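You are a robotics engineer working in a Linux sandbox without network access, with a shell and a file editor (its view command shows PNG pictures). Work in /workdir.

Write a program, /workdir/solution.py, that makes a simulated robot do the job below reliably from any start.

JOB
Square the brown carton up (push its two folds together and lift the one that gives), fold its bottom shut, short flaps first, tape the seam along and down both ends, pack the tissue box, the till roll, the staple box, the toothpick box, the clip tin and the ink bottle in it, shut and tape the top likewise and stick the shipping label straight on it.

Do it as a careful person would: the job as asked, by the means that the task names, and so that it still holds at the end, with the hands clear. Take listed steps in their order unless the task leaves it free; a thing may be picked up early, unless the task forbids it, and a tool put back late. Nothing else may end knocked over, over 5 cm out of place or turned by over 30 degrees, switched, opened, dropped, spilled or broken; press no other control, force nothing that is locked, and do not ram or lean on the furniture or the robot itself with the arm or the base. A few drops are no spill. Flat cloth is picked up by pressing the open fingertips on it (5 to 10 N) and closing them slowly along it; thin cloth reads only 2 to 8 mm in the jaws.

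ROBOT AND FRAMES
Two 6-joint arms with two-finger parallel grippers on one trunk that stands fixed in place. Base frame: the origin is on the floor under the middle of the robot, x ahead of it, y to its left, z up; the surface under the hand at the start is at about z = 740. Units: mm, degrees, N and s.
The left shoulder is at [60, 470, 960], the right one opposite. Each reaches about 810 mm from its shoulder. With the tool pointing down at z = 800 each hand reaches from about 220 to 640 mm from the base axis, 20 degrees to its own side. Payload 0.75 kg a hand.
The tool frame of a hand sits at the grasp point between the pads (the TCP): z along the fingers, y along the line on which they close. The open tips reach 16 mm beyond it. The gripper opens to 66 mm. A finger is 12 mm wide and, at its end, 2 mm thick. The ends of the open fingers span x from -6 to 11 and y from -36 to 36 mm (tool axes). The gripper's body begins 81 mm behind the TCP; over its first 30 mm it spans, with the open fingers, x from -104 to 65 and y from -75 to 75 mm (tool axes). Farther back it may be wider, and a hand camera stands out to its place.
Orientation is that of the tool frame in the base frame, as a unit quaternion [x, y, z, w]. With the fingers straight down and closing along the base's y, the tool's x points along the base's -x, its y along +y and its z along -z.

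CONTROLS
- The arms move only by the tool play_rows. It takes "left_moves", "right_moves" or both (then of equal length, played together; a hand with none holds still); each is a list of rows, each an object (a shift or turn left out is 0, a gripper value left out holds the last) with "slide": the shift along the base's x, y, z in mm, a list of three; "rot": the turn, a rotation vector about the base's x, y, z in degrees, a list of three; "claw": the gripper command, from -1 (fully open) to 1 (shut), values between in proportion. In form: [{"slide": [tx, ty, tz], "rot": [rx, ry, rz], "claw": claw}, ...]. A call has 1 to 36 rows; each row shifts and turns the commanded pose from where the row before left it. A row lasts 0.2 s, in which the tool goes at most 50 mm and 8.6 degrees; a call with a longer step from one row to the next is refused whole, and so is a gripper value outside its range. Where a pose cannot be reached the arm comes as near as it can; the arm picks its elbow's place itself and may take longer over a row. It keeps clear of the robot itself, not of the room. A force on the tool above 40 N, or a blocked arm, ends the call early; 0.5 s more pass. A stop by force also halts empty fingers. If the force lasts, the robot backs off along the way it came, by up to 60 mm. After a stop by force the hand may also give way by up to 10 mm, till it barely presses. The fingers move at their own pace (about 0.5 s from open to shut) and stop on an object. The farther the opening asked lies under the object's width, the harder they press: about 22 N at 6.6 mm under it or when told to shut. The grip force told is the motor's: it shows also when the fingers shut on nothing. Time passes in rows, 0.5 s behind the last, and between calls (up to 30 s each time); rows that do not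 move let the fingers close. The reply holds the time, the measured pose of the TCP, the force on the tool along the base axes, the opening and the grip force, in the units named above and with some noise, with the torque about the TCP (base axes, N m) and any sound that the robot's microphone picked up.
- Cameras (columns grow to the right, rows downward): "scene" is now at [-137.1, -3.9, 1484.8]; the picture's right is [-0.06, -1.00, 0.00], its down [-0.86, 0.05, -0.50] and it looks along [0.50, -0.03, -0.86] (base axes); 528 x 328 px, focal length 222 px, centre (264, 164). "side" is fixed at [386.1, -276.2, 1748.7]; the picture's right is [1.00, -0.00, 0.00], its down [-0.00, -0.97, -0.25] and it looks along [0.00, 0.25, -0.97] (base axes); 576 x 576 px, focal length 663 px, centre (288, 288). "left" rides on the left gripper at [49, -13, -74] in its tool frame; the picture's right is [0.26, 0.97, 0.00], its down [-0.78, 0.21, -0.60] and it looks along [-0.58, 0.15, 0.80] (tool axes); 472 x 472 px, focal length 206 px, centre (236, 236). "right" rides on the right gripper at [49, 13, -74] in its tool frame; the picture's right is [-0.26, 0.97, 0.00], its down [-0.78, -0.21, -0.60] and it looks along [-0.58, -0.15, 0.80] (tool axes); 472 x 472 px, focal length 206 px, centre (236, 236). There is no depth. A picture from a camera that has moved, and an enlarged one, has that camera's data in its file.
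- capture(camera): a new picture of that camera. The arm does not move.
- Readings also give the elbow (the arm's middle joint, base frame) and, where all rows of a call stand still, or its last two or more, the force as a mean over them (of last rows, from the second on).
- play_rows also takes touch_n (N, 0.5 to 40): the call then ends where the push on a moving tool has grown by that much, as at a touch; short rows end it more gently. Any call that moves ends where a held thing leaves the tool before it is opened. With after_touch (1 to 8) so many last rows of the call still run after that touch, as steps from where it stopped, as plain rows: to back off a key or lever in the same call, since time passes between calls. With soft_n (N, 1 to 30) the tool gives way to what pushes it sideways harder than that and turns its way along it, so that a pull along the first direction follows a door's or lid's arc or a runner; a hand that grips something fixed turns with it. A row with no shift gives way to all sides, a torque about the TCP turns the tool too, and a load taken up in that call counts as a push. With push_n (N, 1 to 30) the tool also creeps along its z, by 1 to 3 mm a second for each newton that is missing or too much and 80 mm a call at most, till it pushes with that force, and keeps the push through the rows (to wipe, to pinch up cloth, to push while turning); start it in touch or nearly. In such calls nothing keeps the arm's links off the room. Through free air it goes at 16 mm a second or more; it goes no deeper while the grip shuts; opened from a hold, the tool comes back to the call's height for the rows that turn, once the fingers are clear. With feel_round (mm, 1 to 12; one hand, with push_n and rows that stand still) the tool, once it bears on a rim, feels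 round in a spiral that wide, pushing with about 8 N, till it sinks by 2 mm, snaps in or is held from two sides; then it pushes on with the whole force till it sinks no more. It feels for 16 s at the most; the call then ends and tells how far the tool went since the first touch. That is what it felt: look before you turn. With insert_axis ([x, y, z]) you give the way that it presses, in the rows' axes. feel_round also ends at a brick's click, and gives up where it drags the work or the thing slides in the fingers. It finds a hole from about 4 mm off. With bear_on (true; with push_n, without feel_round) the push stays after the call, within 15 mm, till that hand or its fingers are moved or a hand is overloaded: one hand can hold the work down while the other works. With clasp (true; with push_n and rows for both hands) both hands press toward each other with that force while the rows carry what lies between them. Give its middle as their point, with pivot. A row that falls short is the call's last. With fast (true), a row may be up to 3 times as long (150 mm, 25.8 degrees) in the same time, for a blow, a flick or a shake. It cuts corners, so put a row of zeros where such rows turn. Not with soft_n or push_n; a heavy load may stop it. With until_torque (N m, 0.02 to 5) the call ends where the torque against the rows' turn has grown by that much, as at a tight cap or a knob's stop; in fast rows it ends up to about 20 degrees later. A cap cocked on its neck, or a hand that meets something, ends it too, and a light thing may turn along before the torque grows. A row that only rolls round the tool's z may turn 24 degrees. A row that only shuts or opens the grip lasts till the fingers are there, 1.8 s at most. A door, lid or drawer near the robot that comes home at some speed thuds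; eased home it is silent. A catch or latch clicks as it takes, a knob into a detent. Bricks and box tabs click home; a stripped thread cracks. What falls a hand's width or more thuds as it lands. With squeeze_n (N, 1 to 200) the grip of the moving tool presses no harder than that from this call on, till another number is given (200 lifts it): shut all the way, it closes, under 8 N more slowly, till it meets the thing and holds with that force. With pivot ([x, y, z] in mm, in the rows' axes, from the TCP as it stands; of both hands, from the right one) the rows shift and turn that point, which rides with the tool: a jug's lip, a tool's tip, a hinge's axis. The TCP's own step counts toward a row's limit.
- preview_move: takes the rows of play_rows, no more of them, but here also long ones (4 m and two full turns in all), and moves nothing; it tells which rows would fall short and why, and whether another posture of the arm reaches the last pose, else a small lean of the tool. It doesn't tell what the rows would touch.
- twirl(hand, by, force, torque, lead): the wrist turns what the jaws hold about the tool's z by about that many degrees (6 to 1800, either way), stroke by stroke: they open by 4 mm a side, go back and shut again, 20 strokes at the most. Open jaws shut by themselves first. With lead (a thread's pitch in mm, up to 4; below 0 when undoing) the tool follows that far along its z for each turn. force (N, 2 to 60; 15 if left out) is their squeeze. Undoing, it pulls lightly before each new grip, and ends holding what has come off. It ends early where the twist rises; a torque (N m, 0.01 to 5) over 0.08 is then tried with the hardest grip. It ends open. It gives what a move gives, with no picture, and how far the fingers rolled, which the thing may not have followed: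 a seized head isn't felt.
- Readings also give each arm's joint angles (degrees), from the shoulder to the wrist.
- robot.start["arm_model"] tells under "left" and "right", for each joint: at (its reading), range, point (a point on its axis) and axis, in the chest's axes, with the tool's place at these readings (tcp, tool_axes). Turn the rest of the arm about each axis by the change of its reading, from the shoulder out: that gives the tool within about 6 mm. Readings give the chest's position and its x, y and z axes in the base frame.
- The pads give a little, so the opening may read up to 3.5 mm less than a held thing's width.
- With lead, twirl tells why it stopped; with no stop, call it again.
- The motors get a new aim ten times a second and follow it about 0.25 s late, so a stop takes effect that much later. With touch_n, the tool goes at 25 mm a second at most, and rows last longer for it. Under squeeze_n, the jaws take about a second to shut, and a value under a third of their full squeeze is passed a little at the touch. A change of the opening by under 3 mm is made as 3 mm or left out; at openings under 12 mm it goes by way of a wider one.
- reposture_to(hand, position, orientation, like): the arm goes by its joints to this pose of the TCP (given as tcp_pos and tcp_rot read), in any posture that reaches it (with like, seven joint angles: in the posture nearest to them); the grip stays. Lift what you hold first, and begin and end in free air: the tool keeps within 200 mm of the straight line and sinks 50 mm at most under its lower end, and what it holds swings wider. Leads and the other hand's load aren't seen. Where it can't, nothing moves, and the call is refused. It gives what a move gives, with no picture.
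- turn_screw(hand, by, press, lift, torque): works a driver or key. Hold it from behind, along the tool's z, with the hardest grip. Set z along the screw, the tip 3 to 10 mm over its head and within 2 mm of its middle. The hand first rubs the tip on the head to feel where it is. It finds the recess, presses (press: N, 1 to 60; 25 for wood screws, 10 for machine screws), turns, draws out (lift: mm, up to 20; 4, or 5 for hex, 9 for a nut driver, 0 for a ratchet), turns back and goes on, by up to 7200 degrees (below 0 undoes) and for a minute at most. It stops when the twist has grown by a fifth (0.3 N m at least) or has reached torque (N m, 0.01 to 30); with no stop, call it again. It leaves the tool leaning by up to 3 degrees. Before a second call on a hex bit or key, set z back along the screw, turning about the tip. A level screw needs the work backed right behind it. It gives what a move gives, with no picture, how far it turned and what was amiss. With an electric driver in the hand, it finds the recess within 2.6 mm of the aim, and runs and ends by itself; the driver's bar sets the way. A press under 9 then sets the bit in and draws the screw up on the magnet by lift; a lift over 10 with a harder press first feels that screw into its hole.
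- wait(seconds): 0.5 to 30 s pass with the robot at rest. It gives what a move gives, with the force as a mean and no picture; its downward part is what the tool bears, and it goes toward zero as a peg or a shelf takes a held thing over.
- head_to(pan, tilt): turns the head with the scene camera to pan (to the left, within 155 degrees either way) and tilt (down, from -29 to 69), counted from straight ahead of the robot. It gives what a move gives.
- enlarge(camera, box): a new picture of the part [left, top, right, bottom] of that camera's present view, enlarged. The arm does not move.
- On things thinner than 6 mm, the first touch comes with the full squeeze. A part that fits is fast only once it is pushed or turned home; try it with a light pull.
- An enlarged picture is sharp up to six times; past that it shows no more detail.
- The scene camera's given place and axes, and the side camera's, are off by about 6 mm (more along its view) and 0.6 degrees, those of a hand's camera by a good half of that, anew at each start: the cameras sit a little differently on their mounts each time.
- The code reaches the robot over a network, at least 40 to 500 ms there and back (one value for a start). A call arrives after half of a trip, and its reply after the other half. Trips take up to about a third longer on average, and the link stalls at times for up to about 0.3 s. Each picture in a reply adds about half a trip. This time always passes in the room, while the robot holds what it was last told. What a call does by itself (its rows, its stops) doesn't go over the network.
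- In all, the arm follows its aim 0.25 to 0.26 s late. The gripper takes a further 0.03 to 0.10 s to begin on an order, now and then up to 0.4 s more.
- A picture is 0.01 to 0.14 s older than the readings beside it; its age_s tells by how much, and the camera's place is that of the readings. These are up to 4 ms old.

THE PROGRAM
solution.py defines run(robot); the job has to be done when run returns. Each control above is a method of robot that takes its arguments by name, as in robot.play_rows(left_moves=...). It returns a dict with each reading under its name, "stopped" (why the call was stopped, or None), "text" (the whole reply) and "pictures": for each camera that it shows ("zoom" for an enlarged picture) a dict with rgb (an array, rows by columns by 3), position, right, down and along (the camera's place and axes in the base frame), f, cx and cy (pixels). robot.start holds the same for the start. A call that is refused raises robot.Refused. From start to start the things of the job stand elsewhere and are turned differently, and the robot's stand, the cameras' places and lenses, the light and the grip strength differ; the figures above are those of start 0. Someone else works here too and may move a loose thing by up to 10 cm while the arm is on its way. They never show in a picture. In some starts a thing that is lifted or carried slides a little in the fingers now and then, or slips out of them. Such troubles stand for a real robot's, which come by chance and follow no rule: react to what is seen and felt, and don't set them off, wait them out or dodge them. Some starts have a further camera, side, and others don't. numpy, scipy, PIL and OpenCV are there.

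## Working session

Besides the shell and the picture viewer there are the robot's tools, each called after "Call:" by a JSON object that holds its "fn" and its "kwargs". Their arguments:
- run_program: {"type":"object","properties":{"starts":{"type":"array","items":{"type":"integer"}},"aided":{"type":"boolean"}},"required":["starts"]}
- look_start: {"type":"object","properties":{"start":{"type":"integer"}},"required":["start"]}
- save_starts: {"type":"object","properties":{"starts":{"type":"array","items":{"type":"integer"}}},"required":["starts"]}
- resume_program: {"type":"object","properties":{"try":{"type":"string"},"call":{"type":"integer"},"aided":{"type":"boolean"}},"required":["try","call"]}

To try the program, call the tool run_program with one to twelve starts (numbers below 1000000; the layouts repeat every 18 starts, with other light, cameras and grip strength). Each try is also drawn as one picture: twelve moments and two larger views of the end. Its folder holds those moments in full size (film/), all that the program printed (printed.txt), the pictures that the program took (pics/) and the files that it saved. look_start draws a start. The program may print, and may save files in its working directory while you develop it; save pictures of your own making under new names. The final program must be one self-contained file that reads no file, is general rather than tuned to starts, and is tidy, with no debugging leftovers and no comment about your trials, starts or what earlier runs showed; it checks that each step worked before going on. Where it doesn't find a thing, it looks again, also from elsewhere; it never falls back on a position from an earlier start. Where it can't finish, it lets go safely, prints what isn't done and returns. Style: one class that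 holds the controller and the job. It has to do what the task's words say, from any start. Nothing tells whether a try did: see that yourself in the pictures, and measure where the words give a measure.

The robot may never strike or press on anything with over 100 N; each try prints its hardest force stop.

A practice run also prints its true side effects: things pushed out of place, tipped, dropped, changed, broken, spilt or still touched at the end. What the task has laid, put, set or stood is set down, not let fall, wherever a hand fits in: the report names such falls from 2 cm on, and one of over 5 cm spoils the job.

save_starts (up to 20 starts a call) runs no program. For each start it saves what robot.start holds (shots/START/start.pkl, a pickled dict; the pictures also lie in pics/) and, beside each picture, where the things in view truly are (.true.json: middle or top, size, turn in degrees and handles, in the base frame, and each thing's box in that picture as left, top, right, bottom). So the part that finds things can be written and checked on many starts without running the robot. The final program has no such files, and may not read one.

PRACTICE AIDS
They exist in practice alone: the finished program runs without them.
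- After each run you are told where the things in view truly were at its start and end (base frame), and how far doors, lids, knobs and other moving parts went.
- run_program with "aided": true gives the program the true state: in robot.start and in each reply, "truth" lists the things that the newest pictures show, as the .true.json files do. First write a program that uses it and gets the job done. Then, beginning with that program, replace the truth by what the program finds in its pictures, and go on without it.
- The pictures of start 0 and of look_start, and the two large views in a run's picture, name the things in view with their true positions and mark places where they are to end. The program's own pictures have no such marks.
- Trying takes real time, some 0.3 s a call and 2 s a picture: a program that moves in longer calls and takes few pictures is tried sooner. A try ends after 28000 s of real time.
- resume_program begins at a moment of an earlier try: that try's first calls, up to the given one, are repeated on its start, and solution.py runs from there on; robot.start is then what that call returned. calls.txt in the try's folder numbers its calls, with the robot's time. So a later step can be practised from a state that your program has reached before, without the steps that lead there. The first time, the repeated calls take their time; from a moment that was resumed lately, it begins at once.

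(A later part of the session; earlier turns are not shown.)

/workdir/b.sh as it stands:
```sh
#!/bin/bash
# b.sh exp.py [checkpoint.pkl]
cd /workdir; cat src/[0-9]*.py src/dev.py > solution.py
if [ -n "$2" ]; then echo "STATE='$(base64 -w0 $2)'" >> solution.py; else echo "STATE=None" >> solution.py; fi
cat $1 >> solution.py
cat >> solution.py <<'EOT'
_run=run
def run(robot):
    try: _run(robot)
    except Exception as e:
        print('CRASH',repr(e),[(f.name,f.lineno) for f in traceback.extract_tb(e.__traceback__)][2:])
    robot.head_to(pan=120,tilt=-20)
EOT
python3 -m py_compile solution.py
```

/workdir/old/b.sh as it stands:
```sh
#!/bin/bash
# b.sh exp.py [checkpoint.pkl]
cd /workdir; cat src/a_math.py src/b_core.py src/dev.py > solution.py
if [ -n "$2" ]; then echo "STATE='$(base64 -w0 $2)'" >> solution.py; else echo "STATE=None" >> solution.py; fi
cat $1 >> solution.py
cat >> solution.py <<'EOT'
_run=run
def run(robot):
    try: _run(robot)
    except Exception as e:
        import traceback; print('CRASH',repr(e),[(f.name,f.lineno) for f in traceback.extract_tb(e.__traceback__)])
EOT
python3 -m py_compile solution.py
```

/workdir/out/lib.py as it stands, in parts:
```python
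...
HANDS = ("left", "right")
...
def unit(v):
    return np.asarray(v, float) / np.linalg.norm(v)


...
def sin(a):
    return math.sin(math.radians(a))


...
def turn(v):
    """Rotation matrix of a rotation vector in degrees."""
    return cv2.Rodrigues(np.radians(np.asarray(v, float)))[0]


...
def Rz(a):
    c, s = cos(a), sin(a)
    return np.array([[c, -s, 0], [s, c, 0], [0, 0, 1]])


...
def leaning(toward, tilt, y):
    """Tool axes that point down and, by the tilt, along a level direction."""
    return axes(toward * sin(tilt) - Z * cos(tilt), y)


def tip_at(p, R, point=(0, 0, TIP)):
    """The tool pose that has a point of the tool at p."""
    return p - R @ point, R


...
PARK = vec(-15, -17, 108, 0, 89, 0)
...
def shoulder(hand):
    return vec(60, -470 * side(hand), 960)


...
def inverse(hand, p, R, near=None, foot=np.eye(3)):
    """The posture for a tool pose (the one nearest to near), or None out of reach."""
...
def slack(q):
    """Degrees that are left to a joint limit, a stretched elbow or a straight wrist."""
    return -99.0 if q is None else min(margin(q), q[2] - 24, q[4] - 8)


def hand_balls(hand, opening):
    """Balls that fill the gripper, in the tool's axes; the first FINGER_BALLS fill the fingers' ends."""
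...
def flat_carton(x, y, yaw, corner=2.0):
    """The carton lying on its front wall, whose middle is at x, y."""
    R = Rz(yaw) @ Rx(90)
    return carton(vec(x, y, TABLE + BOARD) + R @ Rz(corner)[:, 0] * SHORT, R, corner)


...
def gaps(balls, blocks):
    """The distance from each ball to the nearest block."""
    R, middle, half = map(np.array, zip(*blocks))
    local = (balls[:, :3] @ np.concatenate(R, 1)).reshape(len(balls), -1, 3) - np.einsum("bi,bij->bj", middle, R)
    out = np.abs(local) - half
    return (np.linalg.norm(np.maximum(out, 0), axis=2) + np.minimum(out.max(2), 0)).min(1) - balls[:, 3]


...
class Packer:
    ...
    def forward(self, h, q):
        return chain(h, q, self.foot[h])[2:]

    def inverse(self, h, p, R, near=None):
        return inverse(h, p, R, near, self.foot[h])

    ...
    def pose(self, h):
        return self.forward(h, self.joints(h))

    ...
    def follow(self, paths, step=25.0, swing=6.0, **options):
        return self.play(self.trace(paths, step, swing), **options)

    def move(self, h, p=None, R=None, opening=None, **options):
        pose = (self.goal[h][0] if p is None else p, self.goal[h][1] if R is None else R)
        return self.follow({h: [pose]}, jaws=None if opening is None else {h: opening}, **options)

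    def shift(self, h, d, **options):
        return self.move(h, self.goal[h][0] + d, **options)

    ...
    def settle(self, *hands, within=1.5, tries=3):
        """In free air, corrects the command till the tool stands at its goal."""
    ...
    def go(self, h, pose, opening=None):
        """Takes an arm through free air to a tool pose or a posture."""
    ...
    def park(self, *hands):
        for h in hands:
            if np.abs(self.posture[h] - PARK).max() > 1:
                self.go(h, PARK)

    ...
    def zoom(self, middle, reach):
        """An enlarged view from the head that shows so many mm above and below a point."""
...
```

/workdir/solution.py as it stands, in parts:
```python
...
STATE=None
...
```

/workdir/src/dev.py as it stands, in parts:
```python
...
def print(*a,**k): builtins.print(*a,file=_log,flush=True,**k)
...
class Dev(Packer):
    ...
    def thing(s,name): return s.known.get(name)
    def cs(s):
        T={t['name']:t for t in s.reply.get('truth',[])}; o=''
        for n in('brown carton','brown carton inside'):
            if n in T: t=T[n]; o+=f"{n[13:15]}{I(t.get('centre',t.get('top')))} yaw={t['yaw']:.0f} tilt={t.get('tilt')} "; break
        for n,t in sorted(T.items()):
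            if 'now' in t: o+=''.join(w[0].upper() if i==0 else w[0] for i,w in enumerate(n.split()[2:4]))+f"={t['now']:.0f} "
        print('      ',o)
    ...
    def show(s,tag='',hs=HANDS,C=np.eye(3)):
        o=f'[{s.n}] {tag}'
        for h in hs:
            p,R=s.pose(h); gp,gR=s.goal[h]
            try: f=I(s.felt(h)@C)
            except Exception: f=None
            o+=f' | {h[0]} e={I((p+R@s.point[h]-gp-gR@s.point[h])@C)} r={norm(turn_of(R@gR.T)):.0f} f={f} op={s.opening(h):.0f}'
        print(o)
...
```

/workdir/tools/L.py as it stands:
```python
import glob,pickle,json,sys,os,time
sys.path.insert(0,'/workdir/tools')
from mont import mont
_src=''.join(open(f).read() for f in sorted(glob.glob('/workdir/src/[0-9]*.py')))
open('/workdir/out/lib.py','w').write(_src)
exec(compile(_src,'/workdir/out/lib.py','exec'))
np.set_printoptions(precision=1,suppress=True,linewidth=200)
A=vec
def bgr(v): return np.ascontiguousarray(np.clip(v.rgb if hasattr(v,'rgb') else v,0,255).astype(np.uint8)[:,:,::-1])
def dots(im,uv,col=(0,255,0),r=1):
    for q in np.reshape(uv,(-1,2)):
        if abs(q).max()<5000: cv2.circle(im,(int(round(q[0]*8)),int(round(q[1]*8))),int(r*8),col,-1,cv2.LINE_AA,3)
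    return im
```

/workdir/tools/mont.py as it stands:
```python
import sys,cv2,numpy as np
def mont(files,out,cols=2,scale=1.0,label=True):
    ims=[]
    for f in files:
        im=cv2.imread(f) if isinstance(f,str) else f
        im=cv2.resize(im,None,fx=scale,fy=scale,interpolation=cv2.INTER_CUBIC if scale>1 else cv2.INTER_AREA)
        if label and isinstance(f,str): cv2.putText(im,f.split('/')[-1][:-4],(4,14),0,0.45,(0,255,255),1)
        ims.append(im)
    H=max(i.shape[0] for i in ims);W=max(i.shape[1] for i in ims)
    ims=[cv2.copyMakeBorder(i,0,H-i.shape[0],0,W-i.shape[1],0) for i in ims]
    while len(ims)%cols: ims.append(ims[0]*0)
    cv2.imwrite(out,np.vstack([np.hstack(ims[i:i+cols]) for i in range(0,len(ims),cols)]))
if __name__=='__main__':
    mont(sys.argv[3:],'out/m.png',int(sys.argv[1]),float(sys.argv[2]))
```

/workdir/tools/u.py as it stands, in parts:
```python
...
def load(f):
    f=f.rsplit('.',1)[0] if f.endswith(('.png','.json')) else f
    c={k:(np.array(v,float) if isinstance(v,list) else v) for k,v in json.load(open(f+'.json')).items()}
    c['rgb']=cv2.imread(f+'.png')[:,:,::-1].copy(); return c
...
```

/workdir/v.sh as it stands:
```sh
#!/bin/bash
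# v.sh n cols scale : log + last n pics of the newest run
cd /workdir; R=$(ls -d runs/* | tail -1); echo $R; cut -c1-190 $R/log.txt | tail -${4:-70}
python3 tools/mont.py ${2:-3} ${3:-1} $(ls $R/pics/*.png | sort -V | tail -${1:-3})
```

```bash
cd /workdir && for r in 020_start0 024_start0 025_start0 ; do echo "#### $r"; cut -c1-150 runs/$r/log.txt | head -24; done; for r in 029_start0 037_start0 041_start0 043_start0 047_start0; do echo "#### $r"; grep -h 'w=' runs/$r/log.txt | cut -c1-150 | sed -n '1p;3p;$p'; done; ls shots shots/0 shots/0/pics
```

```text
#### 020_start0
[45] th=60 | l e=[-1.1  2.6 -5.4] r=0.5 F=[ 12 -10  -8] op=23 | r e=[ 3.9 -1.7  1.7] r=0.8 F=[ 7 -1 -2] op=23
       [419.0, -69.0, 749.0] yaw=-103.0 tilt=2  in[374.0, -61.0, 830.0] yaw=-103.0 tilt=None Bt=0 Bw=125 Lb=0 Lt=0 Lw=55 Rt=-0 Rw=55 
[-106.5   -1.6   12.9] [197.6   8.5 135.7]
[46] th=70 | l e=[-1.9  1.4 -4.3] r=0.4 F=[12 -8 -6] op=23 | r e=[ 3.1 -1.5  2.2] r=0.4 F=[-1 -3 -4] op=23
       [417.0, -77.0, 761.0] yaw=-103.0 tilt=9  in[369.0, -79.0, 841.0] yaw=-103.0 tilt=None Bt=0 Bw=114 Lb=0 Lt=0 Lw=66 Rt=-0 Rw=66 
[-96.4  -2.2  39.3] [195.6   7.5 140.8]
[47] th=80 | l e=[-2.3  1.7 -3.8] r=0.6 F=[11 -8 -5] op=23 | r e=[ 3.6 -1.4  2.3] r=0.8 F=[ 7  2 -2] op=23
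       [413.0, -91.0, 775.0] yaw=-103.0 tilt=17  in[363.0, -104.0, 852.0] yaw=-103.0 tilt=None Bt=0 Bw=103 Lb=0 Lt=0 Lw=77 Rt=-0 Rw=77 
[-78.6  -2.7  67.9] [200.5   8.  143.9]
[48] th=90 | l e=[-2.7  1.4 -4.6] r=0.6 F=[ 9 -6 -5] op=23 | r e=[ 2.4 -1.9  1.2] r=0.7 F=[ 1 -2 -5] op=23
       [408.0, -106.0, 783.0] yaw=-103.0 tilt=23  in[357.0, -126.0, 858.0] yaw=-103.0 tilt=None Bt=0 Bw=92 Lb=0 Lt=0 Lw=88 Rt=-0 Rw=88 
[-59.5  -3.   87.3] [201.5   7.  148. ]
       [408.0, -106.0, 783.0] yaw=-103.0 tilt=23  in[357.0, -126.0, 858.0] yaw=-103.0 tilt=None Bt=0 Bw=92 Lb=0 Lt=0 Lw=88 Rt=-0 Rw=88 
CHECKPOINT 49 
[50] th=100 | l e=[-4.4  0.8 -4.9] r=0.5 F=[11 -9 -6] op=23 | r e=[ 2.3 -1.3  3.6] r=0.8 F=[-5 -5 -3] op=23
       [406.0, -115.0, 790.0] yaw=-103.0 tilt=27  in[353.0, -141.0, 863.0] yaw=-103.0 tilt=None Bt=0 Bw=82 Lb=0 Lt=0 Lw=98 Rt=-0 Rw=98 
[-46.7  -4.5 100. ] [190.5   6.7 156.9]
[51] th=110 | l e=[-4.4  0.9 -2.5] r=0.5 F=[10 -7 -3] op=23 | r e=[ 2.8 -1.   2.2] r=0.6 F=[-6 -5 -1] op=23
       [405.0, -117.0, 794.0] yaw=-103.0 tilt=30  in[351.0, -146.0, 865.0] yaw=-103.0 tilt=None Bt=0 Bw=71 Lb=0 Lt=0 Lw=109 Rt=-0 Rw=109 
[-43.   -4.6 108.7] [168.7   7.2 161.7]
       [405.0, -117.0, 794.0] yaw=-103.0 tilt=30  in[351.0, -146.0, 864.0] yaw=-103.0 tilt=None Bt=0 Bw=71 Lb=0 Lt=0 Lw=109 Rt=-0 Rw=109 
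CHECKPOINT 52 
[53] th=100 | l e=[ 1.7  4.5 -2.3] r=0.9 F=[ 1  0 -5] op=23 | r e=[ 3.3 -1.6  1.1] r=0.6 F=[ 8  3 -1] op=23
       [410.0, -111.0, 791.0] yaw=-103.0 tilt=27  in[357.0, -136.0, 863.0] yaw=-103.0 tilt=None Bt=0 Bw=83 Lb=0 Lt=0 Lw=97 Rt=-0 Rw=97 
#### 024_start0
[53] 120 | l e=[-2.   2.1 -2.7] r=0.5 F=[ 2  1 -6] op=23 | r e=[4.  0.7 2.7] r=0.6 F=[ 7  2 -1] op=23
       [403.0, -127.0, 808.0] yaw=-103.0 tilt=39 Bt=0 Bw=60 Lb=0 Lt=0 Lw=120 Rb=-0 Rt=-0 Rw=120 
[54] 130 | l e=[-3.6  0.4  3.8] r=0.7 F=[-10  12   1] op=23 | r e=[ 2.5 -0.3  4.4] r=0.8 F=[2 1 2] op=23
       [399.0, -145.0, 827.0] yaw=-103.0 tilt=54 Bt=0 Bw=49 Lb=0 Lt=0 Lw=131 Rt=-0 Rw=131 
[55] 135 | l e=[0.4 1.4 3.1] r=0.4 F=[-10  13   1] op=23 | r e=[ 5.1 -3.7  1.5] r=1.2 F=[ 1 -2  4] op=23
       [400.0, -152.0, 831.0] yaw=-104.0 tilt=59 Bt=0 Bw=45 Lb=0 Lt=0 Lw=135 Rt=-0 Rw=135 
       [400.0, -152.0, 831.0] yaw=-104.0 tilt=59 Bt=0 Bw=45 Lb=0 Lt=0 Lw=135 Rt=-0 Rw=135 
CHECKPOINT 56 
[57] 130 | l e=[1.2 2.8 0.6] r=0.8 F=[ 8 -6 -2] op=23 | r e=[ 4.9 -0.9  2.1] r=0.9 F=[ 3 -2 -5] op=23
       [402.0, -143.0, 825.0] yaw=-104.0 tilt=53 Bt=0 Bw=50 Lb=0 Lt=0 Lw=130 Rt=-0 Rw=130 
[58] 120 | l e=[-4.  -0.1 -2.6] r=0.4 F=[ 11 -10  -4] op=23 | r e=[ 3.  -0.5  5. ] r=0.8 F=[-6 -4 -2] op=23
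       [403.0, -130.0, 808.0] yaw=-102.0 tilt=39 Bt=0 Bw=60 Lb=0 Lt=0 Lw=120 Rt=-0 Rw=120 
[59] 110 | l e=[-4.  -0.6  4.3] r=0.8 F=[-2  2  2] op=23 | r e=[ 2.3 -0.6  1.8] r=0.4 F=[-6 -4 -1] op=23
       [406.0, -117.0, 797.0] yaw=-103.0 tilt=31 Bt=0 Bw=70 Lb=0 Lt=0 Lw=110 Rt=-0 Rw=110 
[60] 100 | l e=[-3.1  1.4  1.7] r=0.7 F=[-3  3  3] op=23 | r e=[ 2.6 -0.5  1.8] r=0.5 F=[-5 -5  0] op=23
       [409.0, -106.0, 776.0] yaw=-103.0 tilt=19 Bt=0 Bw=81 Lb=0 Lt=0 Lw=99 Rt=-0 Rw=99 
[61] 92 | l e=[-4.  -1.3  2.6] r=0.4 F=[ 1 -1  3] op=23 | r e=[1.8 0.2 2.2] r=0.5 F=[-6 -4  0] op=23
       [409.0, -104.0, 756.0] yaw=-103.0 tilt=8 Bw=88 Lb=0 Lt=0 Lw=92 Rb=-0 Rt=-0 Rw=92 
[62] 85 | l e=[-3.7 -1.3  4.1] r=0.2 F=[-8  6  5] op=23 | r e=[2.2 1.3 2. ] r=0.3 F=[7 5 1] op=23
       [409.0, -103.0, 747.0] yaw=-103.0 tilt=3 Bw=94 Lb=0 Lt=0 Lw=86 Rb=-0 Rt=-0 Rw=86 
       [410.0, -106.0, 742.0] yaw=-104.0 tilt=0 Fb=0 Lb=0 Lt=0 Lw=79 Rb=-0 Rt=-0 Rw=79 
CHECKPOINT 64 
#### 025_start0
[57] 0 | l e=[-3.8  0.4 -6.3] r=0.8 F=[13 -7 -5] op=23 | r e=[ 5.1 -4.4  2.5] r=1.1 F=[ 0 -4 -6] op=23
       [394.0, -170.0, 853.0] yaw=-104.0 tilt=46 Bt=0 Bw=45 Lb=0 Lt=0 Lw=135 Rt=-0 Rw=135 
[58] 0 | l e=[-0.5  2.4 -4.4] r=0.9 F=[11 -2 -5] op=23 | r e=[ 3.2 -2.8  1.1] r=0.8 F=[-7 -9 -1] op=23
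       [397.0, -124.0, 888.0] yaw=-100.0 tilt=48 Bw=45 Lb=0 Lt=0 Lw=135 Rb=-0 Rt=-0 Rw=135 
[59] 30 | l e=[6.1 6.8 0.8] r=1.1 F=[2 6 2] op=23 | r e=[ 1.2 -2.  -0.7] r=0.8 F=[-8 -6  1] op=23
       [365.0, -113.0, 898.0] yaw=-126.0 tilt=57 Bw=45 Lb=0 Lt=0 Lw=135 Rb=-0 Rt=-0 Rw=135 
[60] 60 | l e=[ 5.4  7.2 -4.7] r=1.4 F=[ 9  2 -7] op=22 | r e=[ 3.5 -5.4 -1.8] r=0.5 F=[ 2 -8  3] op=23
       [331.0, -116.0, 925.0] yaw=-139.0 tilt=72 Bw=45 Lb=0 Lt=0 Lw=135 Rb=-0 Rt=-0 Rw=135 
[61] 90 | l e=[ 9.6 11.3 -4.9] r=1.9 F=[ 8  1 -8] op=23 | r e=[ 2.2 -4.6 -1.5] r=0.5 F=[ 4 -7 -6] op=23
       [319.0, -112.0, 968.0] yaw=-143.0 tilt=91 Bw=45 Lb=0 Lt=0 Lw=135 Rb=-0 Rt=-0 Rw=135 
CHECKPOINT 62 
[63] 90 | l e=[10.  10.8  2.3] r=1.8 F=[-6 15  6] op=23 | r e=[ 5.9 -6.7  5. ] r=1.0 F=[ -7 -11   9] op=22
       [341.0, -115.0, 872.0] yaw=-141.0 tilt=91 Bw=45 Lb=0 Lt=0 Lw=135 Rb=-0 Rt=-0 Rw=135 
[64] 90 | l e=[ 0.3  4.  -3.8] r=1.1 F=[ 6 -6 -8] op=23 | r e=[ 1.5 -0.2  0.8] r=0.7 F=[3 1 3] op=23
       [339.0, -109.0, 871.0] yaw=-140.0 tilt=90 Bw=50 Lb=0 Lt=0 Lw=130 Rb=-0 Rt=-0 Rw=130 
[65] 90 | l e=[-4.6  1.2 -3.5] r=1.1 F=[ 5 -6 -7] op=23 | r e=[ 1.  -1.1  0. ] r=0.6 F=[2 1 1] op=23
       [343.0, -96.0, 871.0] yaw=-137.0 tilt=90 Bw=63 Ft=0 Lt=0 Lw=117 Rb=-0 Rt=-0 Rw=117 
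[66] 90 | l e=[-3.7  1.9 -3.7] r=1.0 F=[ 5 -6 -8] op=23 | r e=[ 0.6 -0.9 -0.6] r=0.7 F=[ 3  0 -1] op=23
       [353.0, -83.0, 871.0] yaw=-132.0 tilt=90 Bw=78 Ft=0 Lt=0 Lw=102 Rb=-0 Rt=-0 Rw=102 
[67] 90 | l e=[-4.6  0.9 -4.4] r=1.0 F=[ 4 -4 -8] op=23 | r e=[ 0.3 -0.2 -1.1] r=0.7 F=[ 2  2 -2] op=23
       [354.0, -79.0, 871.0] yaw=-131.0 tilt=90 Bw=81 Ft=0 Lt=0 Lw=99 Rb=-0 Rt=-0 Rw=99 
[68] 90 | l e=[-4.2  1.2 -4.1] r=1.0 F=[ 4 -6 -7] op=23 | r e=[-0.6 -0.  -0.9] r=0.6 F=[ 2  1 -1] op=23
       [354.0, -79.0, 871.0] yaw=-131.0 tilt=90 Ft=0 Lb=0 Lt=0 Lw=99 Rb=-0 Rt=-0 Rw=99 
       [354.0, -79.0, 871.0] yaw=-131.0 tilt=90 Ft=0 Lb=0 Lt=0 Lw=99 Rb=-0 Rt=-0 Rw=99 
#### 029_start0
       [345.0, -187.0, 872.0] yaw=-88.0 tilt=90 Bw=45 Lb=0 Lt=0 Lw=135 Rb=-0 Rt=-0 Rw=135 
       [327.0, -151.0, 871.0] yaw=-81.0 tilt=90 Bb=0 Bw=80 Fb=0 Lb=0 Lw=100 Rb=-0 Rw=100 
       [323.0, -141.0, 871.0] yaw=-83.0 tilt=90 Bb=-2 Bw=88 Fb=-2 Lb=62 Lw=92 Rb=60 Rw=92 
#### 037_start0
       [326.0, -146.0, 871.0] yaw=-83.0 tilt=90 Bb=-2 Bw=88 Fb=-2 Lb=102 Lw=92 Rb=101 Rw=92 
       [326.0, -161.0, 871.0] yaw=-75.0 tilt=90 Bb=-2 Bw=88 Fb=2 Lb=102 Lw=92 Rb=101 Rw=92 
       [358.0, -148.0, 871.0] yaw=-79.0 tilt=90 Bb=-1 Fb=2 Ft=-0 Lb=62 Lw=91 Rb=60 Rw=91 
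#### 041_start0
       [327.0, -161.0, 871.0] yaw=-75.0 tilt=90 Bb=-1 Bw=88 Fb=-0 Lb=109 Lw=92 Rb=107 Rw=92 
       [330.0, -158.0, 871.0] yaw=-76.0 tilt=90 Bb=-1 Bw=88 Fb=18 Lb=111 Lw=92 Rb=109 Rw=92 
       [329.0, -159.0, 871.0] yaw=-76.0 tilt=90 Bb=-1 Bw=88 Fb=60 Lb=87 Lt=0 Lw=92 Rb=89 
#### 043_start0
       [329.0, -158.0, 871.0] yaw=-76.0 tilt=88 Bb=49 Bw=91 Fb=68 Lb=89 Lw=89 Rb=88 Rw=89 
       [322.0, -160.0, 871.0] yaw=-76.0 tilt=90 Bb=49 Bw=90 Fb=64 Lb=88 Lw=90 Rb=88 Rw=90 
       [321.0, -151.0, 871.0] yaw=-80.0 tilt=90 Bb=90 Bw=90 Fb=90 Lb=90 Lw=90 Rb=90 Rw=90 
#### 047_start0
       [320.0, -150.0, 871.0] yaw=-80.0 tilt=90 Bb=90 Bw=90 Fb=90 Lb=90 Lw=90 Rb=90 
       [320.0, -150.0, 871.0] yaw=-80.0 tilt=90 Bb=90 Bw=90 Fb=90 Lb=90 Lw=90 Rb=90 
shots:
0
1
10
11
12
13
14
15
16
17
2
3
4
5
6
7
8
9

shots/0:
pics
start.pkl

shots/0/pics:
000_left.json
000_left.png
000_left.true.json
000_right.json
000_right.png
000_right.true.json
000_scene.json
000_scene.png
000_scene.true.json
000_side.json
000_side.png
000_side.true.json
```

```bash
cd /workdir && cat > tools/lay.py <<'E'
exec(open('/workdir/tools/L.py').read())
EDGE=[230,260,230,245,320,240,255,290,260,245,240,270,280,260,235,245,300,240]
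def truth(n):
    K={}
    for f in glob.glob(f'/workdir/shots/{n}/pics/*.true.json'):
        d=json.load(open(f)); d=d['things'] if isinstance(d,dict) else d
        for t in d: K[t['name']]=t
    return K
class Dry(Packer):
    def __init__(s,n):
        class R: start=pickle.load(open(f'/workdir/shots/{n}/start.pkl','rb'))
        s.dry=False; super().__init__(R); s.dry=True; s.known=K=truth(n); s.jaw={h:66 for h in HANDS}; s.log=[]; s.no=n
        for h in HANDS: s.posture[h]=PARK.copy(); s.goal[h]=s.forward(h,PARK)
        t=K['brown carton']; s.flat=A(*t['centre'][:2],t['yaw']); s.edge=EDGE[n]
        for nm,t in K.items():
            if 'size' in t and 'centre' in t and 'carton' not in nm and nm!='red tape gun': s.things[nm]=[(Rz(t['yaw']),A(*t['centre']),A(*t['size'])/2)]
        t=K['red tape gun']; G,C=A(*t['centre']),Rz(t['yaw']); s.gun=A(*G[:2],t['yaw'])
        s.things['gun']=[(C,G+C@A(-93,-17,0),A(65,11,20)),(C,G+C@A(125,-35,0),A(30,28,29))]+[(C@Rz(a),G+C@A(43,7.5,0),A(53,22,29)) for a in(0,45,90,135)]
    def joints(s,h): return s.posture[h] if s.dry else super().joints(h)
    def opening(s,h): return s.jaw[h]
    def play(s,postures,jaws=None,hold=0,**o):
        s.jaw.update(jaws or {})
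        for k in range(len(next(iter(postures.values())))):
            for h in postures: s.posture[h]=postures[h][k]
            s.log.append((dict(s.posture),dict(s.jaw)))
        for h in postures: s.goal[h]=s.forward(h,s.posture[h])
E
cat > /tmp/t.py <<'E'
exec(open('/workdir/tools/lay.py').read())
for n in range(18):
    try: b=Dry(n)
    except KeyError as e: print(n,'missing',e); continue
    miss=[k for k in ('tissue box','till roll','staple box','toothpick box','clip tin','ink bottle','goods board','label feeder','tape gun board') if k not in b.known]
    del b.things['table']
    C=Rz(b.flat[2]); u,v=C[:,0],C[:,1]; pt=A(-6,0,16); o=f'{n:2d} '
    for d,sd in ((0,0),(0,25),(60,0),(120,0)):
        O=A(*b.flat[:2],740)-v*d
        ql=b.inverse('left',*tip_at(O-114*u+Z*5,turn(u*sd)@leaning(u,27,v),pt)); qr=b.inverse('right',*tip_at(O+274*u+Z*8,leaning(-u,23,-v),pt))
        def rm(h,pose):
            B=hand_balls(h,20); B=np.c_[pose[0]+B[:,:3]@pose[1].T,B[:,3]]
            return min((gaps(B,bs).min(),nm[:6]) for nm,bs in b.things.items())
        a=rm('left',tip_at(O-114*u+Z*5,turn(u*sd)@leaning(u,27,v),pt)); c=rm('right',tip_at(O+274*u+Z*8,leaning(-u,23,-v),pt))
        o+=f'| {slack(ql):3.0f} {a[0]:3.0f} {a[1]} {slack(qr):3.0f} {c[0]:3.0f} {c[1]:6s}'
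    print(o,miss)
E
python3 /tmp/t.py
```

```text
0 missing 'red tape gun'
1 missing 'brown carton'
2 missing 'brown carton'
3 missing 'brown carton'
4 missing 'red tape gun'
5 missing 'brown carton'
6 missing 'red tape gun'
7 missing 'red tape gun'
8 missing 'brown carton'
9 missing 'brown carton'
10 missing 'brown carton'
11 missing 'red tape gun'
12 missing 'brown carton'
13 missing 'brown carton'
14 missing 'red tape gun'
15 missing 'red tape gun'
16 missing 'brown carton'
17 missing 'brown carton'
```

```bash
cd /workdir && python3 - <<'E'
s=open('tools/lay.py').read()
a=s.index('def truth'); b=s.index('class Dry')
s=s[:a]+'''def truth(n):
    for f in sorted(glob.glob('/workdir/runs/*/d_*_gun.pkl')):
        if int(f.split('start')[1].split('/')[0])%18==n: return pickle.load(open(f,'rb'))['known']
HAVE=sorted({int(f.split('start')[1].split('/')[0])%18 for f in glob.glob('/workdir/runs/*/d_*_gun.pkl')})
'''+s[b:]
open('tools/lay.py','w').write(s)
E
sed -i 's/for n in range(18)/for n in HAVE/' /tmp/t.py; python3 /tmp/t.py; cat > /tmp/t2.py <<'E'
exec(open('/workdir/tools/lay.py').read())
ims=[]
for n in HAVE:
    b=Dry(n); im=np.full((330,480,3),255,np.uint8); P=lambda p:(int(200-p[1]/2.7),int(330-p[0]/2.7))
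    b.things['c']=flat_carton(*b.flat)
    for nm,bs in b.things.items():
        for R,m,h in bs:
            o=np.argsort(np.abs(R[2]))[:2]
            cv2.polylines(im,[np.array([P(m+R[:,o[0]]*h[o[0]]*i+R[:,o[1]]*h[o[1]]*j) for i,j in((1,1),(1,-1),(-1,-1),(-1,1))])],True,(0,0,0))
    cv2.line(im,P((b.edge,900)),P((b.edge,-900)),(255,0,0))
    for h in HANDS: cv2.circle(im,P(shoulder(h)),int(590/2.7),(0,0,255))
    cv2.putText(im,str(n),(5,20),0,.7,(0,0,0)); ims.append(im)
while len(ims)%3: ims.append(ims[0]*0)
cv2.imwrite('out/m.png',np.vstack([np.hstack(ims[i:i+3]) for i in range(0,len(ims),3)]))
E
python3 /tmp/t2.py
```

```text
 0 |  18  -4 clip t  19   4 gun   |   5 -11 clip t  19   4 gun   |  26  -5 staple  14  29 trunk |  24  -5 staple  11  -8 trunk  []
 3 |  23 -21 till r  33 -13 gun   |  -2 -14 till r  33 -13 gun   |  24 -20 till r  26  -3 tape g|  17   4 toothp  21  -3 tape g []
 4 |  18  -7 clip t  17  -6 gun   |   3  -1 clip t  17  -6 gun   |  23  -5 staple  27  16 tape g|  16  -5 staple  35   9 tape g []
 5 | -99   3 tissue  33  -6 gun   |   9  -8 tissue  33  -6 gun   |   8  19 tissue  36   3 gun   |  16  15 label   31  30 gun    []
 9 |  17  18 label   23  20 gun   |   7  24 label   23  20 gun   |  11  37 goods   32  -6 gun   |   7  18 trunk  39  -7 gun    []
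11 | -99  12 tissue  35   0 gun   |   9   2 label   35   0 gun   |   7 -16 label   29  28 gun   |  18 -31 label   23  48 tape g []
13 | -99 -31 label   37 -11 gun   | -10 -43 label   37 -11 gun   | -99 -20 label   32  21 gun   |   7  -5 label   26  51 tape g []
16 | -99  31 goods   29  32 gun   | -99   0 label   29  32 gun   | -99  -5 label   23  54 tape g|  -2 -41 label   18  56 trunk  []
```

View /workdir/out/m.png

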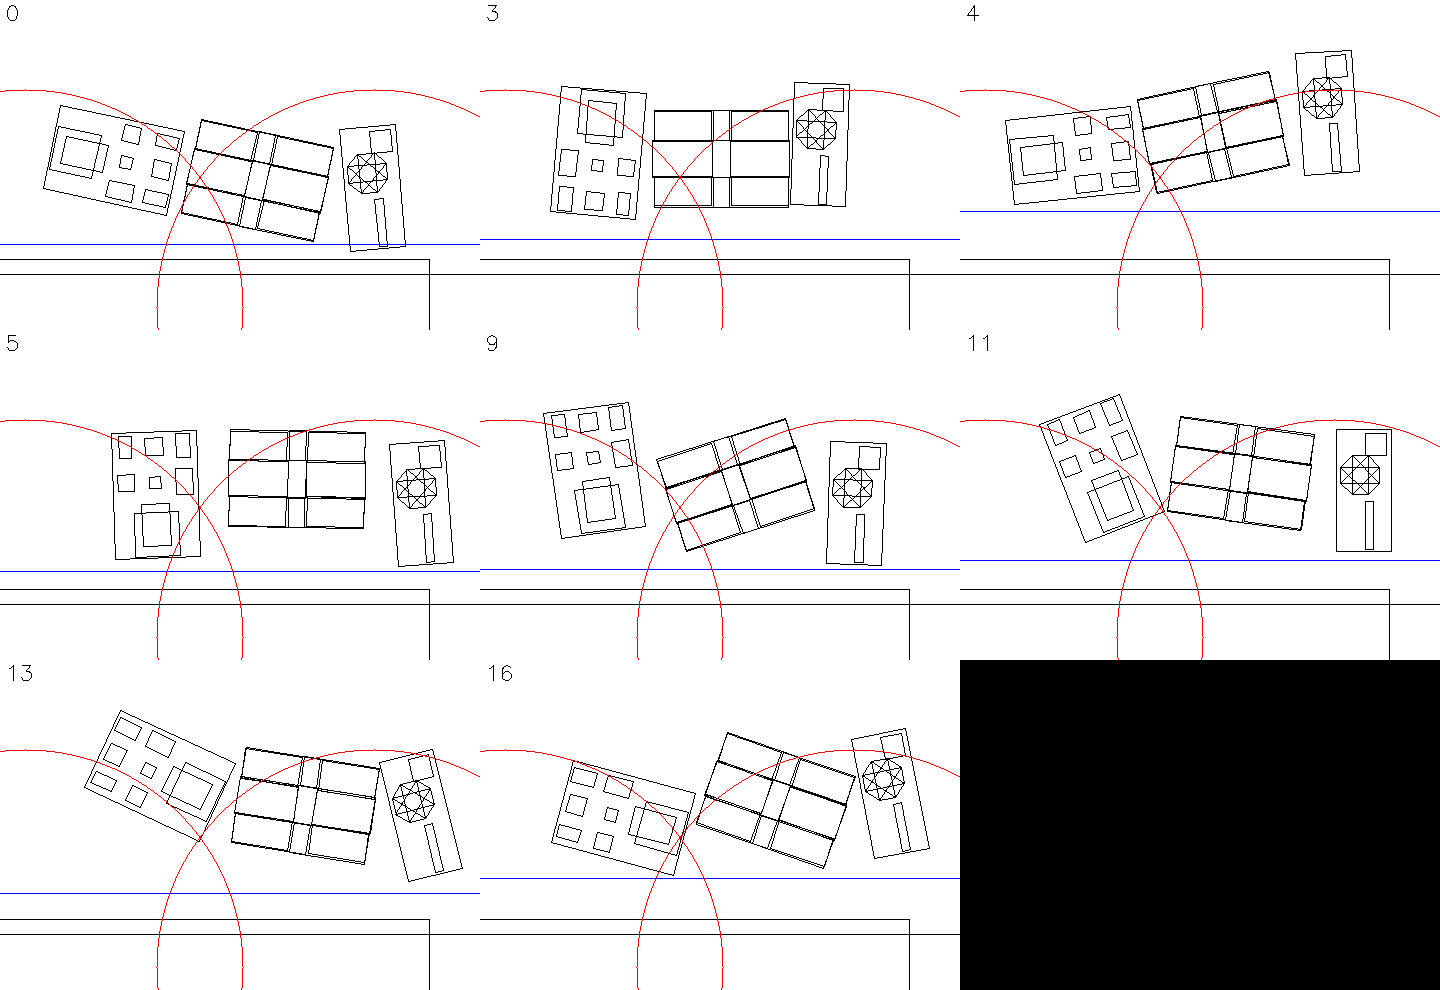

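```bash
cd /workdir && cat > /tmp/t.py <<'E'
exec(open('/workdir/tools/lay.py').read())
pt=A(-6,0,16); ims=[]
for n in HAVE:
    b=Dry(n); del b.things['table']; trunk=b.things.pop('trunk')
    obs=[x for bs in b.things.values() for x in bs]
    rim=np.array([(a,c,0) for a in np.linspace(-108,268,9) for c in(-130,130)]+[(a,c,0) for a in(-108,268) for c in np.linspace(-130,130,20)])
    def rm(h,pose,op):
        B=hand_balls(h,op); return gaps(np.c_[pose[0]+B[:,:3]@pose[1].T,B[:,3]],obs+trunk).min()
    res=[]
    for dyaw in (-15,-8,0,8,15,25):
      for d in range(0,201,20):
        for du in range(-60,101,10):
            C0=Rz(b.flat[2]); O=A(*b.flat[:2],740)+C0@A(du,-d,0); C=Rz(b.flat[2]+dyaw); u,v=C[:,0],C[:,1]
            P=O+rim@C.T+Z*4; free=gaps(np.c_[P,np.zeros(len(P))],obs).min()
            if free<2 or min((O+C@A(a,-50,0))[0] for a in(-105,105))<b.edge: continue
            pose=tip_at(O+270*u+Z*8,leaning(-u,23,-v),pt); r=rm('right',pose,24) if slack(b.inverse('right',*pose))>6 else -99
            l=[]
            for sd,yw in((0,0),(15,0),(30,0),(-15,0),(0,30),(0,-30)):
                pose=tip_at(O-110*u+Z*5,Rz(yw)@turn(u*sd)@leaning(u,25,v),pt)
                l.append((rm('left',pose,0) if slack(b.inverse('left',*pose))>5 else -99,sd,yw))
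            res.append((min(r,max(l)[0]),d,du,dyaw,r,max(l),l[0][0],P[:,0].min()))
    f=lambda c:'%3.0f d%3d u%3d y%3d r%3.0f l%3.0f(%d,%d) l0%3.0f x%3.0f'%(c[:5]+c[5]+c[6:])
    print(n,'| best',f(max(res)),'| straight',f(max([c for c in res if c[3]==0 and abs(c[2])<=.25*c[1]+1]+[res[0]])),'| x>195',f(max([c for c in res if c[7]>195])))
E
python3 /tmp/t.py; python3 tools/mont.py 2 1.4 shots/3/pics/000_scene.png shots/13/pics/000_scene.png shots/16/pics/000_scene.png shots/5/pics/000_scene.png
```

```text
0 | best  23 d120 u 30 y 15 r 23 l 23(0,-30) l0 22 x161 | straight  13 d 60 u 10 y  0 r 28 l 13(0,30) l0  8 x176 | x>195  14 d  0 u 10 y -8 r 23 l 14(0,30) l0  6 x204
3 | best   5 d160 u-10 y  0 r 16 l  5(0,0) l0  5 x172 | straight   5 d160 u-10 y  0 r 16 l  5(0,0) l0  5 x172 | x>195  -2 d100 u-20 y -8 r  3 l -2(0,30) l0 -8 x196
4 | best  17 d100 u  0 y  8 r 18 l 17(30,0) l0  3 x260 | straight  12 d120 u  0 y  0 r 12 l 17(30,0) l0  3 x250 | x>195  17 d100 u  0 y  8 r 18 l 17(30,0) l0  3 x260
5 | best  44 d 20 u  0 y 25 r 46 l 44(0,30) l0 38 x306 | straight  39 d160 u 10 y  0 r 39 l 42(0,30) l0 29 x194 | x>195  44 d 20 u  0 y 25 r 46 l 44(0,30) l0 38 x306
9 | best  53 d 20 u  0 y 15 r 56 l 53(30,0) l0 44 x261 | straight  21 d  0 u  0 y  0 r 21 l 32(30,0) l0 24 x291 | x>195  53 d 20 u  0 y 15 r 56 l 53(30,0) l0 44 x261
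11 | best  32 d160 u 30 y  8 r 33 l 32(30,0) l0 13 x222 | straight  18 d160 u 40 y  0 r 25 l 18(15,0) l0  4 x185 | x>195  32 d160 u 30 y  8 r 33 l 32(30,0) l0 13 x222
13 | best  56 d160 u-10 y  8 r 56 l 56(0,30) l0 25 x219 | straight  46 d140 u 10 y  0 r 52 l 46(30,0) l0  8 x200 | x>195  56 d160 u-10 y  8 r 56 l 56(0,30) l0 25 x219
16 | best  30 d160 u 60 y 25 r 33 l 30(30,0) l0  3 x227 | straight -28 d140 u 30 y  0 r 29 l-28(0,30) l0-99 x186 | x>195  30 d160 u 60 y 25 r 33 l 30(30,0) l0  3 x227
```

View /workdir/out/m.png

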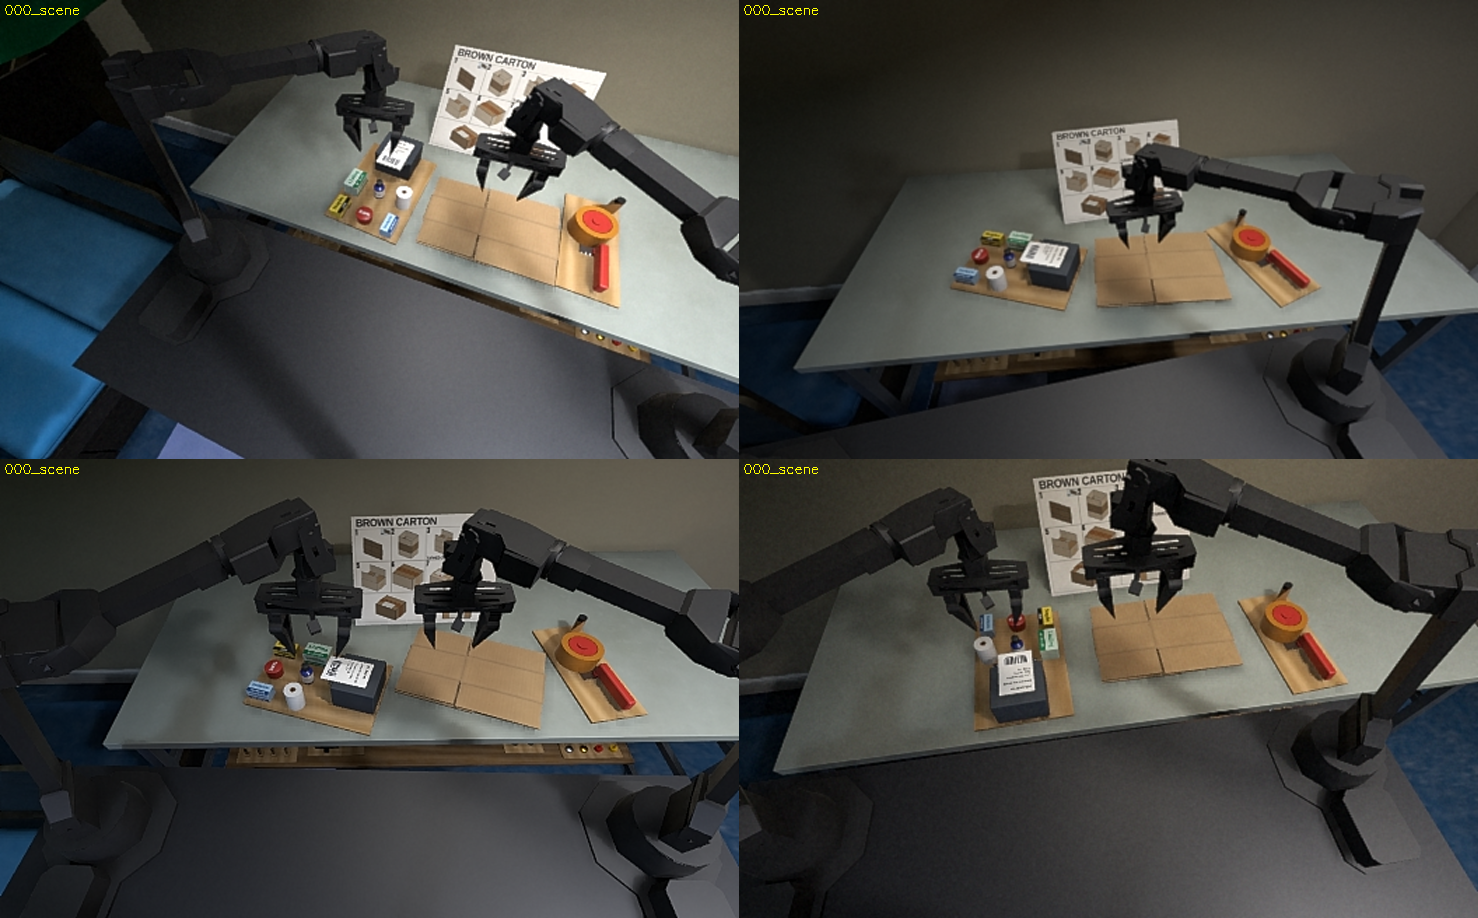

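```bash
cd /workdir && cat > e.py <<'E'
def run(robot):
    b=Dev(robot,STATE)
    def frame():
        b.zoom(A(*b.flat[:2],740),60); t=b.thing('brown carton'); return A(*t['centre'][:2],740),Rz(t['yaw'])
    pt=A(-6,0,16); b.point={h:pt for h in HANDS}
    for tl,sd,tr in ((8,0,27),(27,25,27),(40,0,35)):
        O,C=frame(); u,v=C[:,0],C[:,1]; W=lambda *a:O+C@A(*a)
        at=lambda h:C.T@(b.pose(h)[0]+b.pose(h)[1]@pt-O)
        RL=turn(u*sd)@leaning(u,tl,v); RR=leaning(-u,tr,-v)
        L=lambda *a:tip_at(W(*a),RL,pt); Rr=lambda *a:tip_at(W(*a),RR,pt)
        b.go('left',L(-112,0,70),0); b.go('right',Rr(274,0,70),24)
        b.follow({'left':[L(-112,0,16)],'right':[Rr(274,0,16)]},step=15); b.settle(*HANDS)
        b.follow({'left':[L(-112,0,-2)],'right':[Rr(274,0,-1)]},step=4,hold=1); print('touch',at('left'),at('right'))
        z0=at('right')[2]-11.5*sin(tr); zl=at('left')[2]
        for z in (6,8,10):
            b.move('right',*Rr(272,0,z0+z)); b.settle('right',within=.7)
            b.move('right',*Rr(255,0,z0+z),step=4); zr=at('right')[2]-z0
            b.push={'left':u*5-Z*6,'right':-u*5}
            b.follow({'left':[L(-112,0,zl)],'right':[b.goal['right']]},hold=1); zr2=at('right')[2]-z0
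            b.shift('right',Z*12,step=4); o=[]
            for F in (5,8,11,14,17,20,24):
                b.push={'left':u*min(F,12)-Z*max(6,F*.7),'right':-u*F}
                st=b.follow({h:[b.goal[h]] for h in HANDS},hold=1); a=b.thing('brown carton left wall')['now']; o.append(int(a))
                if a>4 or st or at('right')[0]<235: break
            print(f'tilt {tl,sd,tr} z={z} got {zr:.1f} {zr2:.1f}',o,at('left'),at('right'))
            b.shift('right',-Z*12,step=7)
            b.push={'left':-Z*3,'right':u*0}; b.follow({'left':[b.goal['left']],'right':[Rr(272,0,z0+z)]},step=8)
        b.push['left']=Z*0; b.follow({'left':[L(-120,0,70)],'right':[Rr(274,0,70)]})
    b.park('left')
    for F,d in ((5,A(15,-30,0)),(14,A(0,30,0))):
        O,C=frame(); u,v=C[:,0],C[:,1]; W=lambda *a:O+C@A(*a); b.cs(); R=leaning(v,15,u); b.point['right']=A(0,0,16)
        b.go('right',tip_at(W(80,-20,50),R),66); b.move('right',*tip_at(W(80,-20,13),R),step=8)
        b.push['right']=-Z*F; b.move('right'); b.push['right']=-Z*F+unit(C@d)*F*.4; b.shift('right',C@d,step=5); b.show(); b.cs()
        b.push['right']=Z*0; b.shift('right',Z*50)
E
./b.sh e.py runs/052_start9/ck_48.pkl
```

```text
(no output)
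```

Call:
{"fn": "resume_program", "kwargs": {"try": "052_start9", "call": 48, "aided": true}}

```text
start 9: the program ran to its end; ended at 307 s after 149 calls; force stops 0; side effects: none; picture: runs/053_start9/film.png
truly, at the start (base frame, mm): tissue box middle [557.0, 157.0, 768.0], turned -172.0 degrees; brown carton inside top [406.0, -89.0, 823.0], turned -72.0 degrees; till roll middle [536.0, 312.0, 776.0], turned 98.0 degrees; staple box middle [653.0, 170.0, 761.0], turned -172.0 degrees; toothpick box middle [632.0, 325.0, 763.0], turned -172.0 degrees; clip tin middle [642.0, 247.0, 762.0], turned 98.0 degrees; ink bottle middle [546.0, 234.0, 779.0], turned 98.0 degrees; shipping label middle [432.0, 219.0, 823.0], turned 98.0 degrees; brown carton left bottom flap middle [357.0, -79.0, 748.0], turned to 0.0 degrees (shut 90.0, open 0.0); brown carton front bottom flap middle [362.0, -104.0, 742.0], turned to 0.0 degrees (shut 90.0, open 0.0); brown carton left wall middle [440.0, -51.0, 748.0], turned to 2.0 degrees (shut 90.0, open 0.0); brown carton back bottom flap middle [412.0, -256.0, 751.0], turned to 0.0 degrees (shut 90.0, open 0.0); brown carton back wall middle [499.0, -227.0, 751.0], turned to 178.0 degrees (shut 90.0, open 0.0); brown carton left top flap middle [523.0, -24.0, 748.0], turned to 0.0 degrees (shut 90.0, open 0.0); brown carton front top flap middle [535.0, -46.0, 742.0], turned to 0.0 degrees (shut 90.0, open 0.0); brown carton back top flap middle [585.0, -198.0, 751.0], turned to 0.0 degrees (shut 90.0, open 0.0)
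truly, at the end (base frame, mm): brown carton middle [487.0, -99.0, 742.0], turned -74.0 degrees; tissue box middle [557.0, 157.0, 768.0], turned -172.0 degrees; brown carton inside top [444.0, -111.0, 823.0], turned -74.0 degrees; till roll middle [536.0, 312.0, 776.0], turned 98.0 degrees; staple box middle [653.0, 170.0, 761.0], turned -172.0 degrees; toothpick box middle [632.0, 325.0, 763.0], turned -172.0 degrees; clip tin middle [642.0, 247.0, 762.0], turned 98.0 degrees; ink bottle middle [546.0, 234.0, 779.0], turned 98.0 degrees; shipping label middle [432.0, 219.0, 823.0], turned 98.0 degrees; brown carton back wall middle [531.0, -252.0, 751.0], turned to 178.0 degrees (shut 90.0, open 0.0); brown carton back bottom flap middle [443.0, -277.0, 751.0], turned to -0.2 degrees (shut 90.0, open 0.0); brown carton left wall middle [480.0, -74.0, 748.0], turned to 2.0 degrees (shut 90.0, open 0.0); brown carton front bottom flap middle [399.0, -123.0, 742.0], turned to 0.5 degrees (shut 90.0, open 0.0); brown carton left bottom flap middle [396.0, -98.0, 749.0], turned to -0.2 degrees (shut 90.0, open 0.0); brown carton back top flap middle [618.0, -228.0, 752.0], turned to -1.1 degrees (shut 90.0, open 0.0); brown carton front top flap middle [575.0, -74.0, 742.0], turned to 0.2 degrees (shut 90.0, open 0.0)
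truly, parts that move: brown carton left bottom flap turns from 90 (shut) to 0 (open) degrees: 0 at the start, -0.2 to 0 on the way, -0.2 at the end; brown carton front bottom flap turns from 90 (shut) to 0 (open) degrees: 0 at the start, 0 to 0.6 on the way, 0.5 at the end; brown carton left wall turns from 90 (shut) to 0 (open) degrees: 2 at the start, 2 to 7.8 on the way, 2 at the end; brown carton back bottom flap turns from 90 (shut) to 0 (open) degrees: 0 at the start, -0.3 to 0.1 on the way, -0.2 at the end; brown carton back wall turns from 90 (shut) to 0 (open) degrees: 178 at the start, 172.3 to 178 on the way, 178 at the end; brown carton left top flap turns from 90 (shut) to 0 (open) degrees: 0 at the start, 0 to 0.1 on the way, 0.1 at the end; brown carton front top flap turns from 90 (shut) to 0 (open) degrees: 0 at the start, 0 to 0.2 on the way, 0.2 at the end; brown carton back top flap turns from 90 (shut) to 0 (open) degrees: 0 at the start, -1.8 to 0.1 on the way, -1.1 at the end
```

```bash
cd /workdir && ./v.sh 1 1 1 40
```

```text
runs/053_start9
touch [-110.2   -0.6    4.3] [274.4  -1.7   4.3]
   [69] STOP stopped in row 2 (right hand): the arm was blocked (hand on something outside); the commanded pose is now the 
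tilt (8, 0, 27) z=6 got 5.6 5.8 [2, 2, 2, 2, 2, 2] [-114.8   -0.5    4.3] [247.5  -0.3  18.2]
tilt (8, 0, 27) z=8 got 9.6 10.9 [2] [-105.8   -6.7    4.7] [231.5   0.3  22.8]
tilt (8, 0, 27) z=10 got 11.2 11.8 [2] [-106.4   -7.     4.6] [229.5  -5.8  17.9]
touch [-107.5    3.2    9.3] [274.3   1.    4. ]
   [113] STOP stopped in row 2 (right hand): the arm was blocked (hand on something outside); the commanded pose is now the 
tilt (27, 25, 27) z=6 got 5.6 6.4 [2, 2, 2, 2, 2, 5] [-115.4    7.2    9.1] [245.8   1.9  21.4]
tilt (27, 25, 27) z=8 got 5.6 5.8 [2, 5] [-113.1    3.6    9.4] [248.3  -0.9  18.2]
tilt (27, 25, 27) z=10 got 10.7 12.3 [2] [-107.1   -9.5    9.5] [228.    0.4  22.4]
touch [-106.8    2.3   11.9] [274.6   1.6   5.7]
tilt (40, 0, 35) z=6 got 6.5 7.5 [2, 2, 2, 5] [-111.9   -0.5   12. ] [249.2  -0.4  16.7]
tilt (40, 0, 35) z=8 got 6.7 9.5 [2, 2, 2, 2, 7] [-113.    -1.7   12. ] [247.9   2.   24.6]
tilt (40, 0, 35) z=10 got 7.0 7.4 [2, 2, 2, 6] [-113.    -2.4   12.3] [248.1   0.2  20.2]
       [487 -85 742] yaw=-75 tilt=0 Bb=-0 Bt=-1 Bw=178 Ft=0 
[189]  | l e=[0 2 2] r=1 f=[-1  0 -1] op=0 | r e=[0 1 0] r=0 f=[  4   1 -10] op=66
       [ 462 -106  742] yaw=-74 tilt=0 Bb=-0 Bt=-1 Bw=178 Fb=0 Ft=0 Lb=-0 Lw=2 
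       [ 460 -107  742] yaw=-74 tilt=0 Bb=-0 Bt=-1 Bw=178 Fb=0 Ft=0 Lb=-0 Lw=2 
[195]  | l e=[0 2 2] r=1 f=[-1  0 -1] op=0 | r e=[-1  1 -1] r=1 f=[  9   3 -21] op=66
       [488 -98 742] yaw=-74 tilt=0 Bb=-0 Bt=-1 Bw=178 Fb=0 Ft=0 Lb=-0 Lw=2 
```

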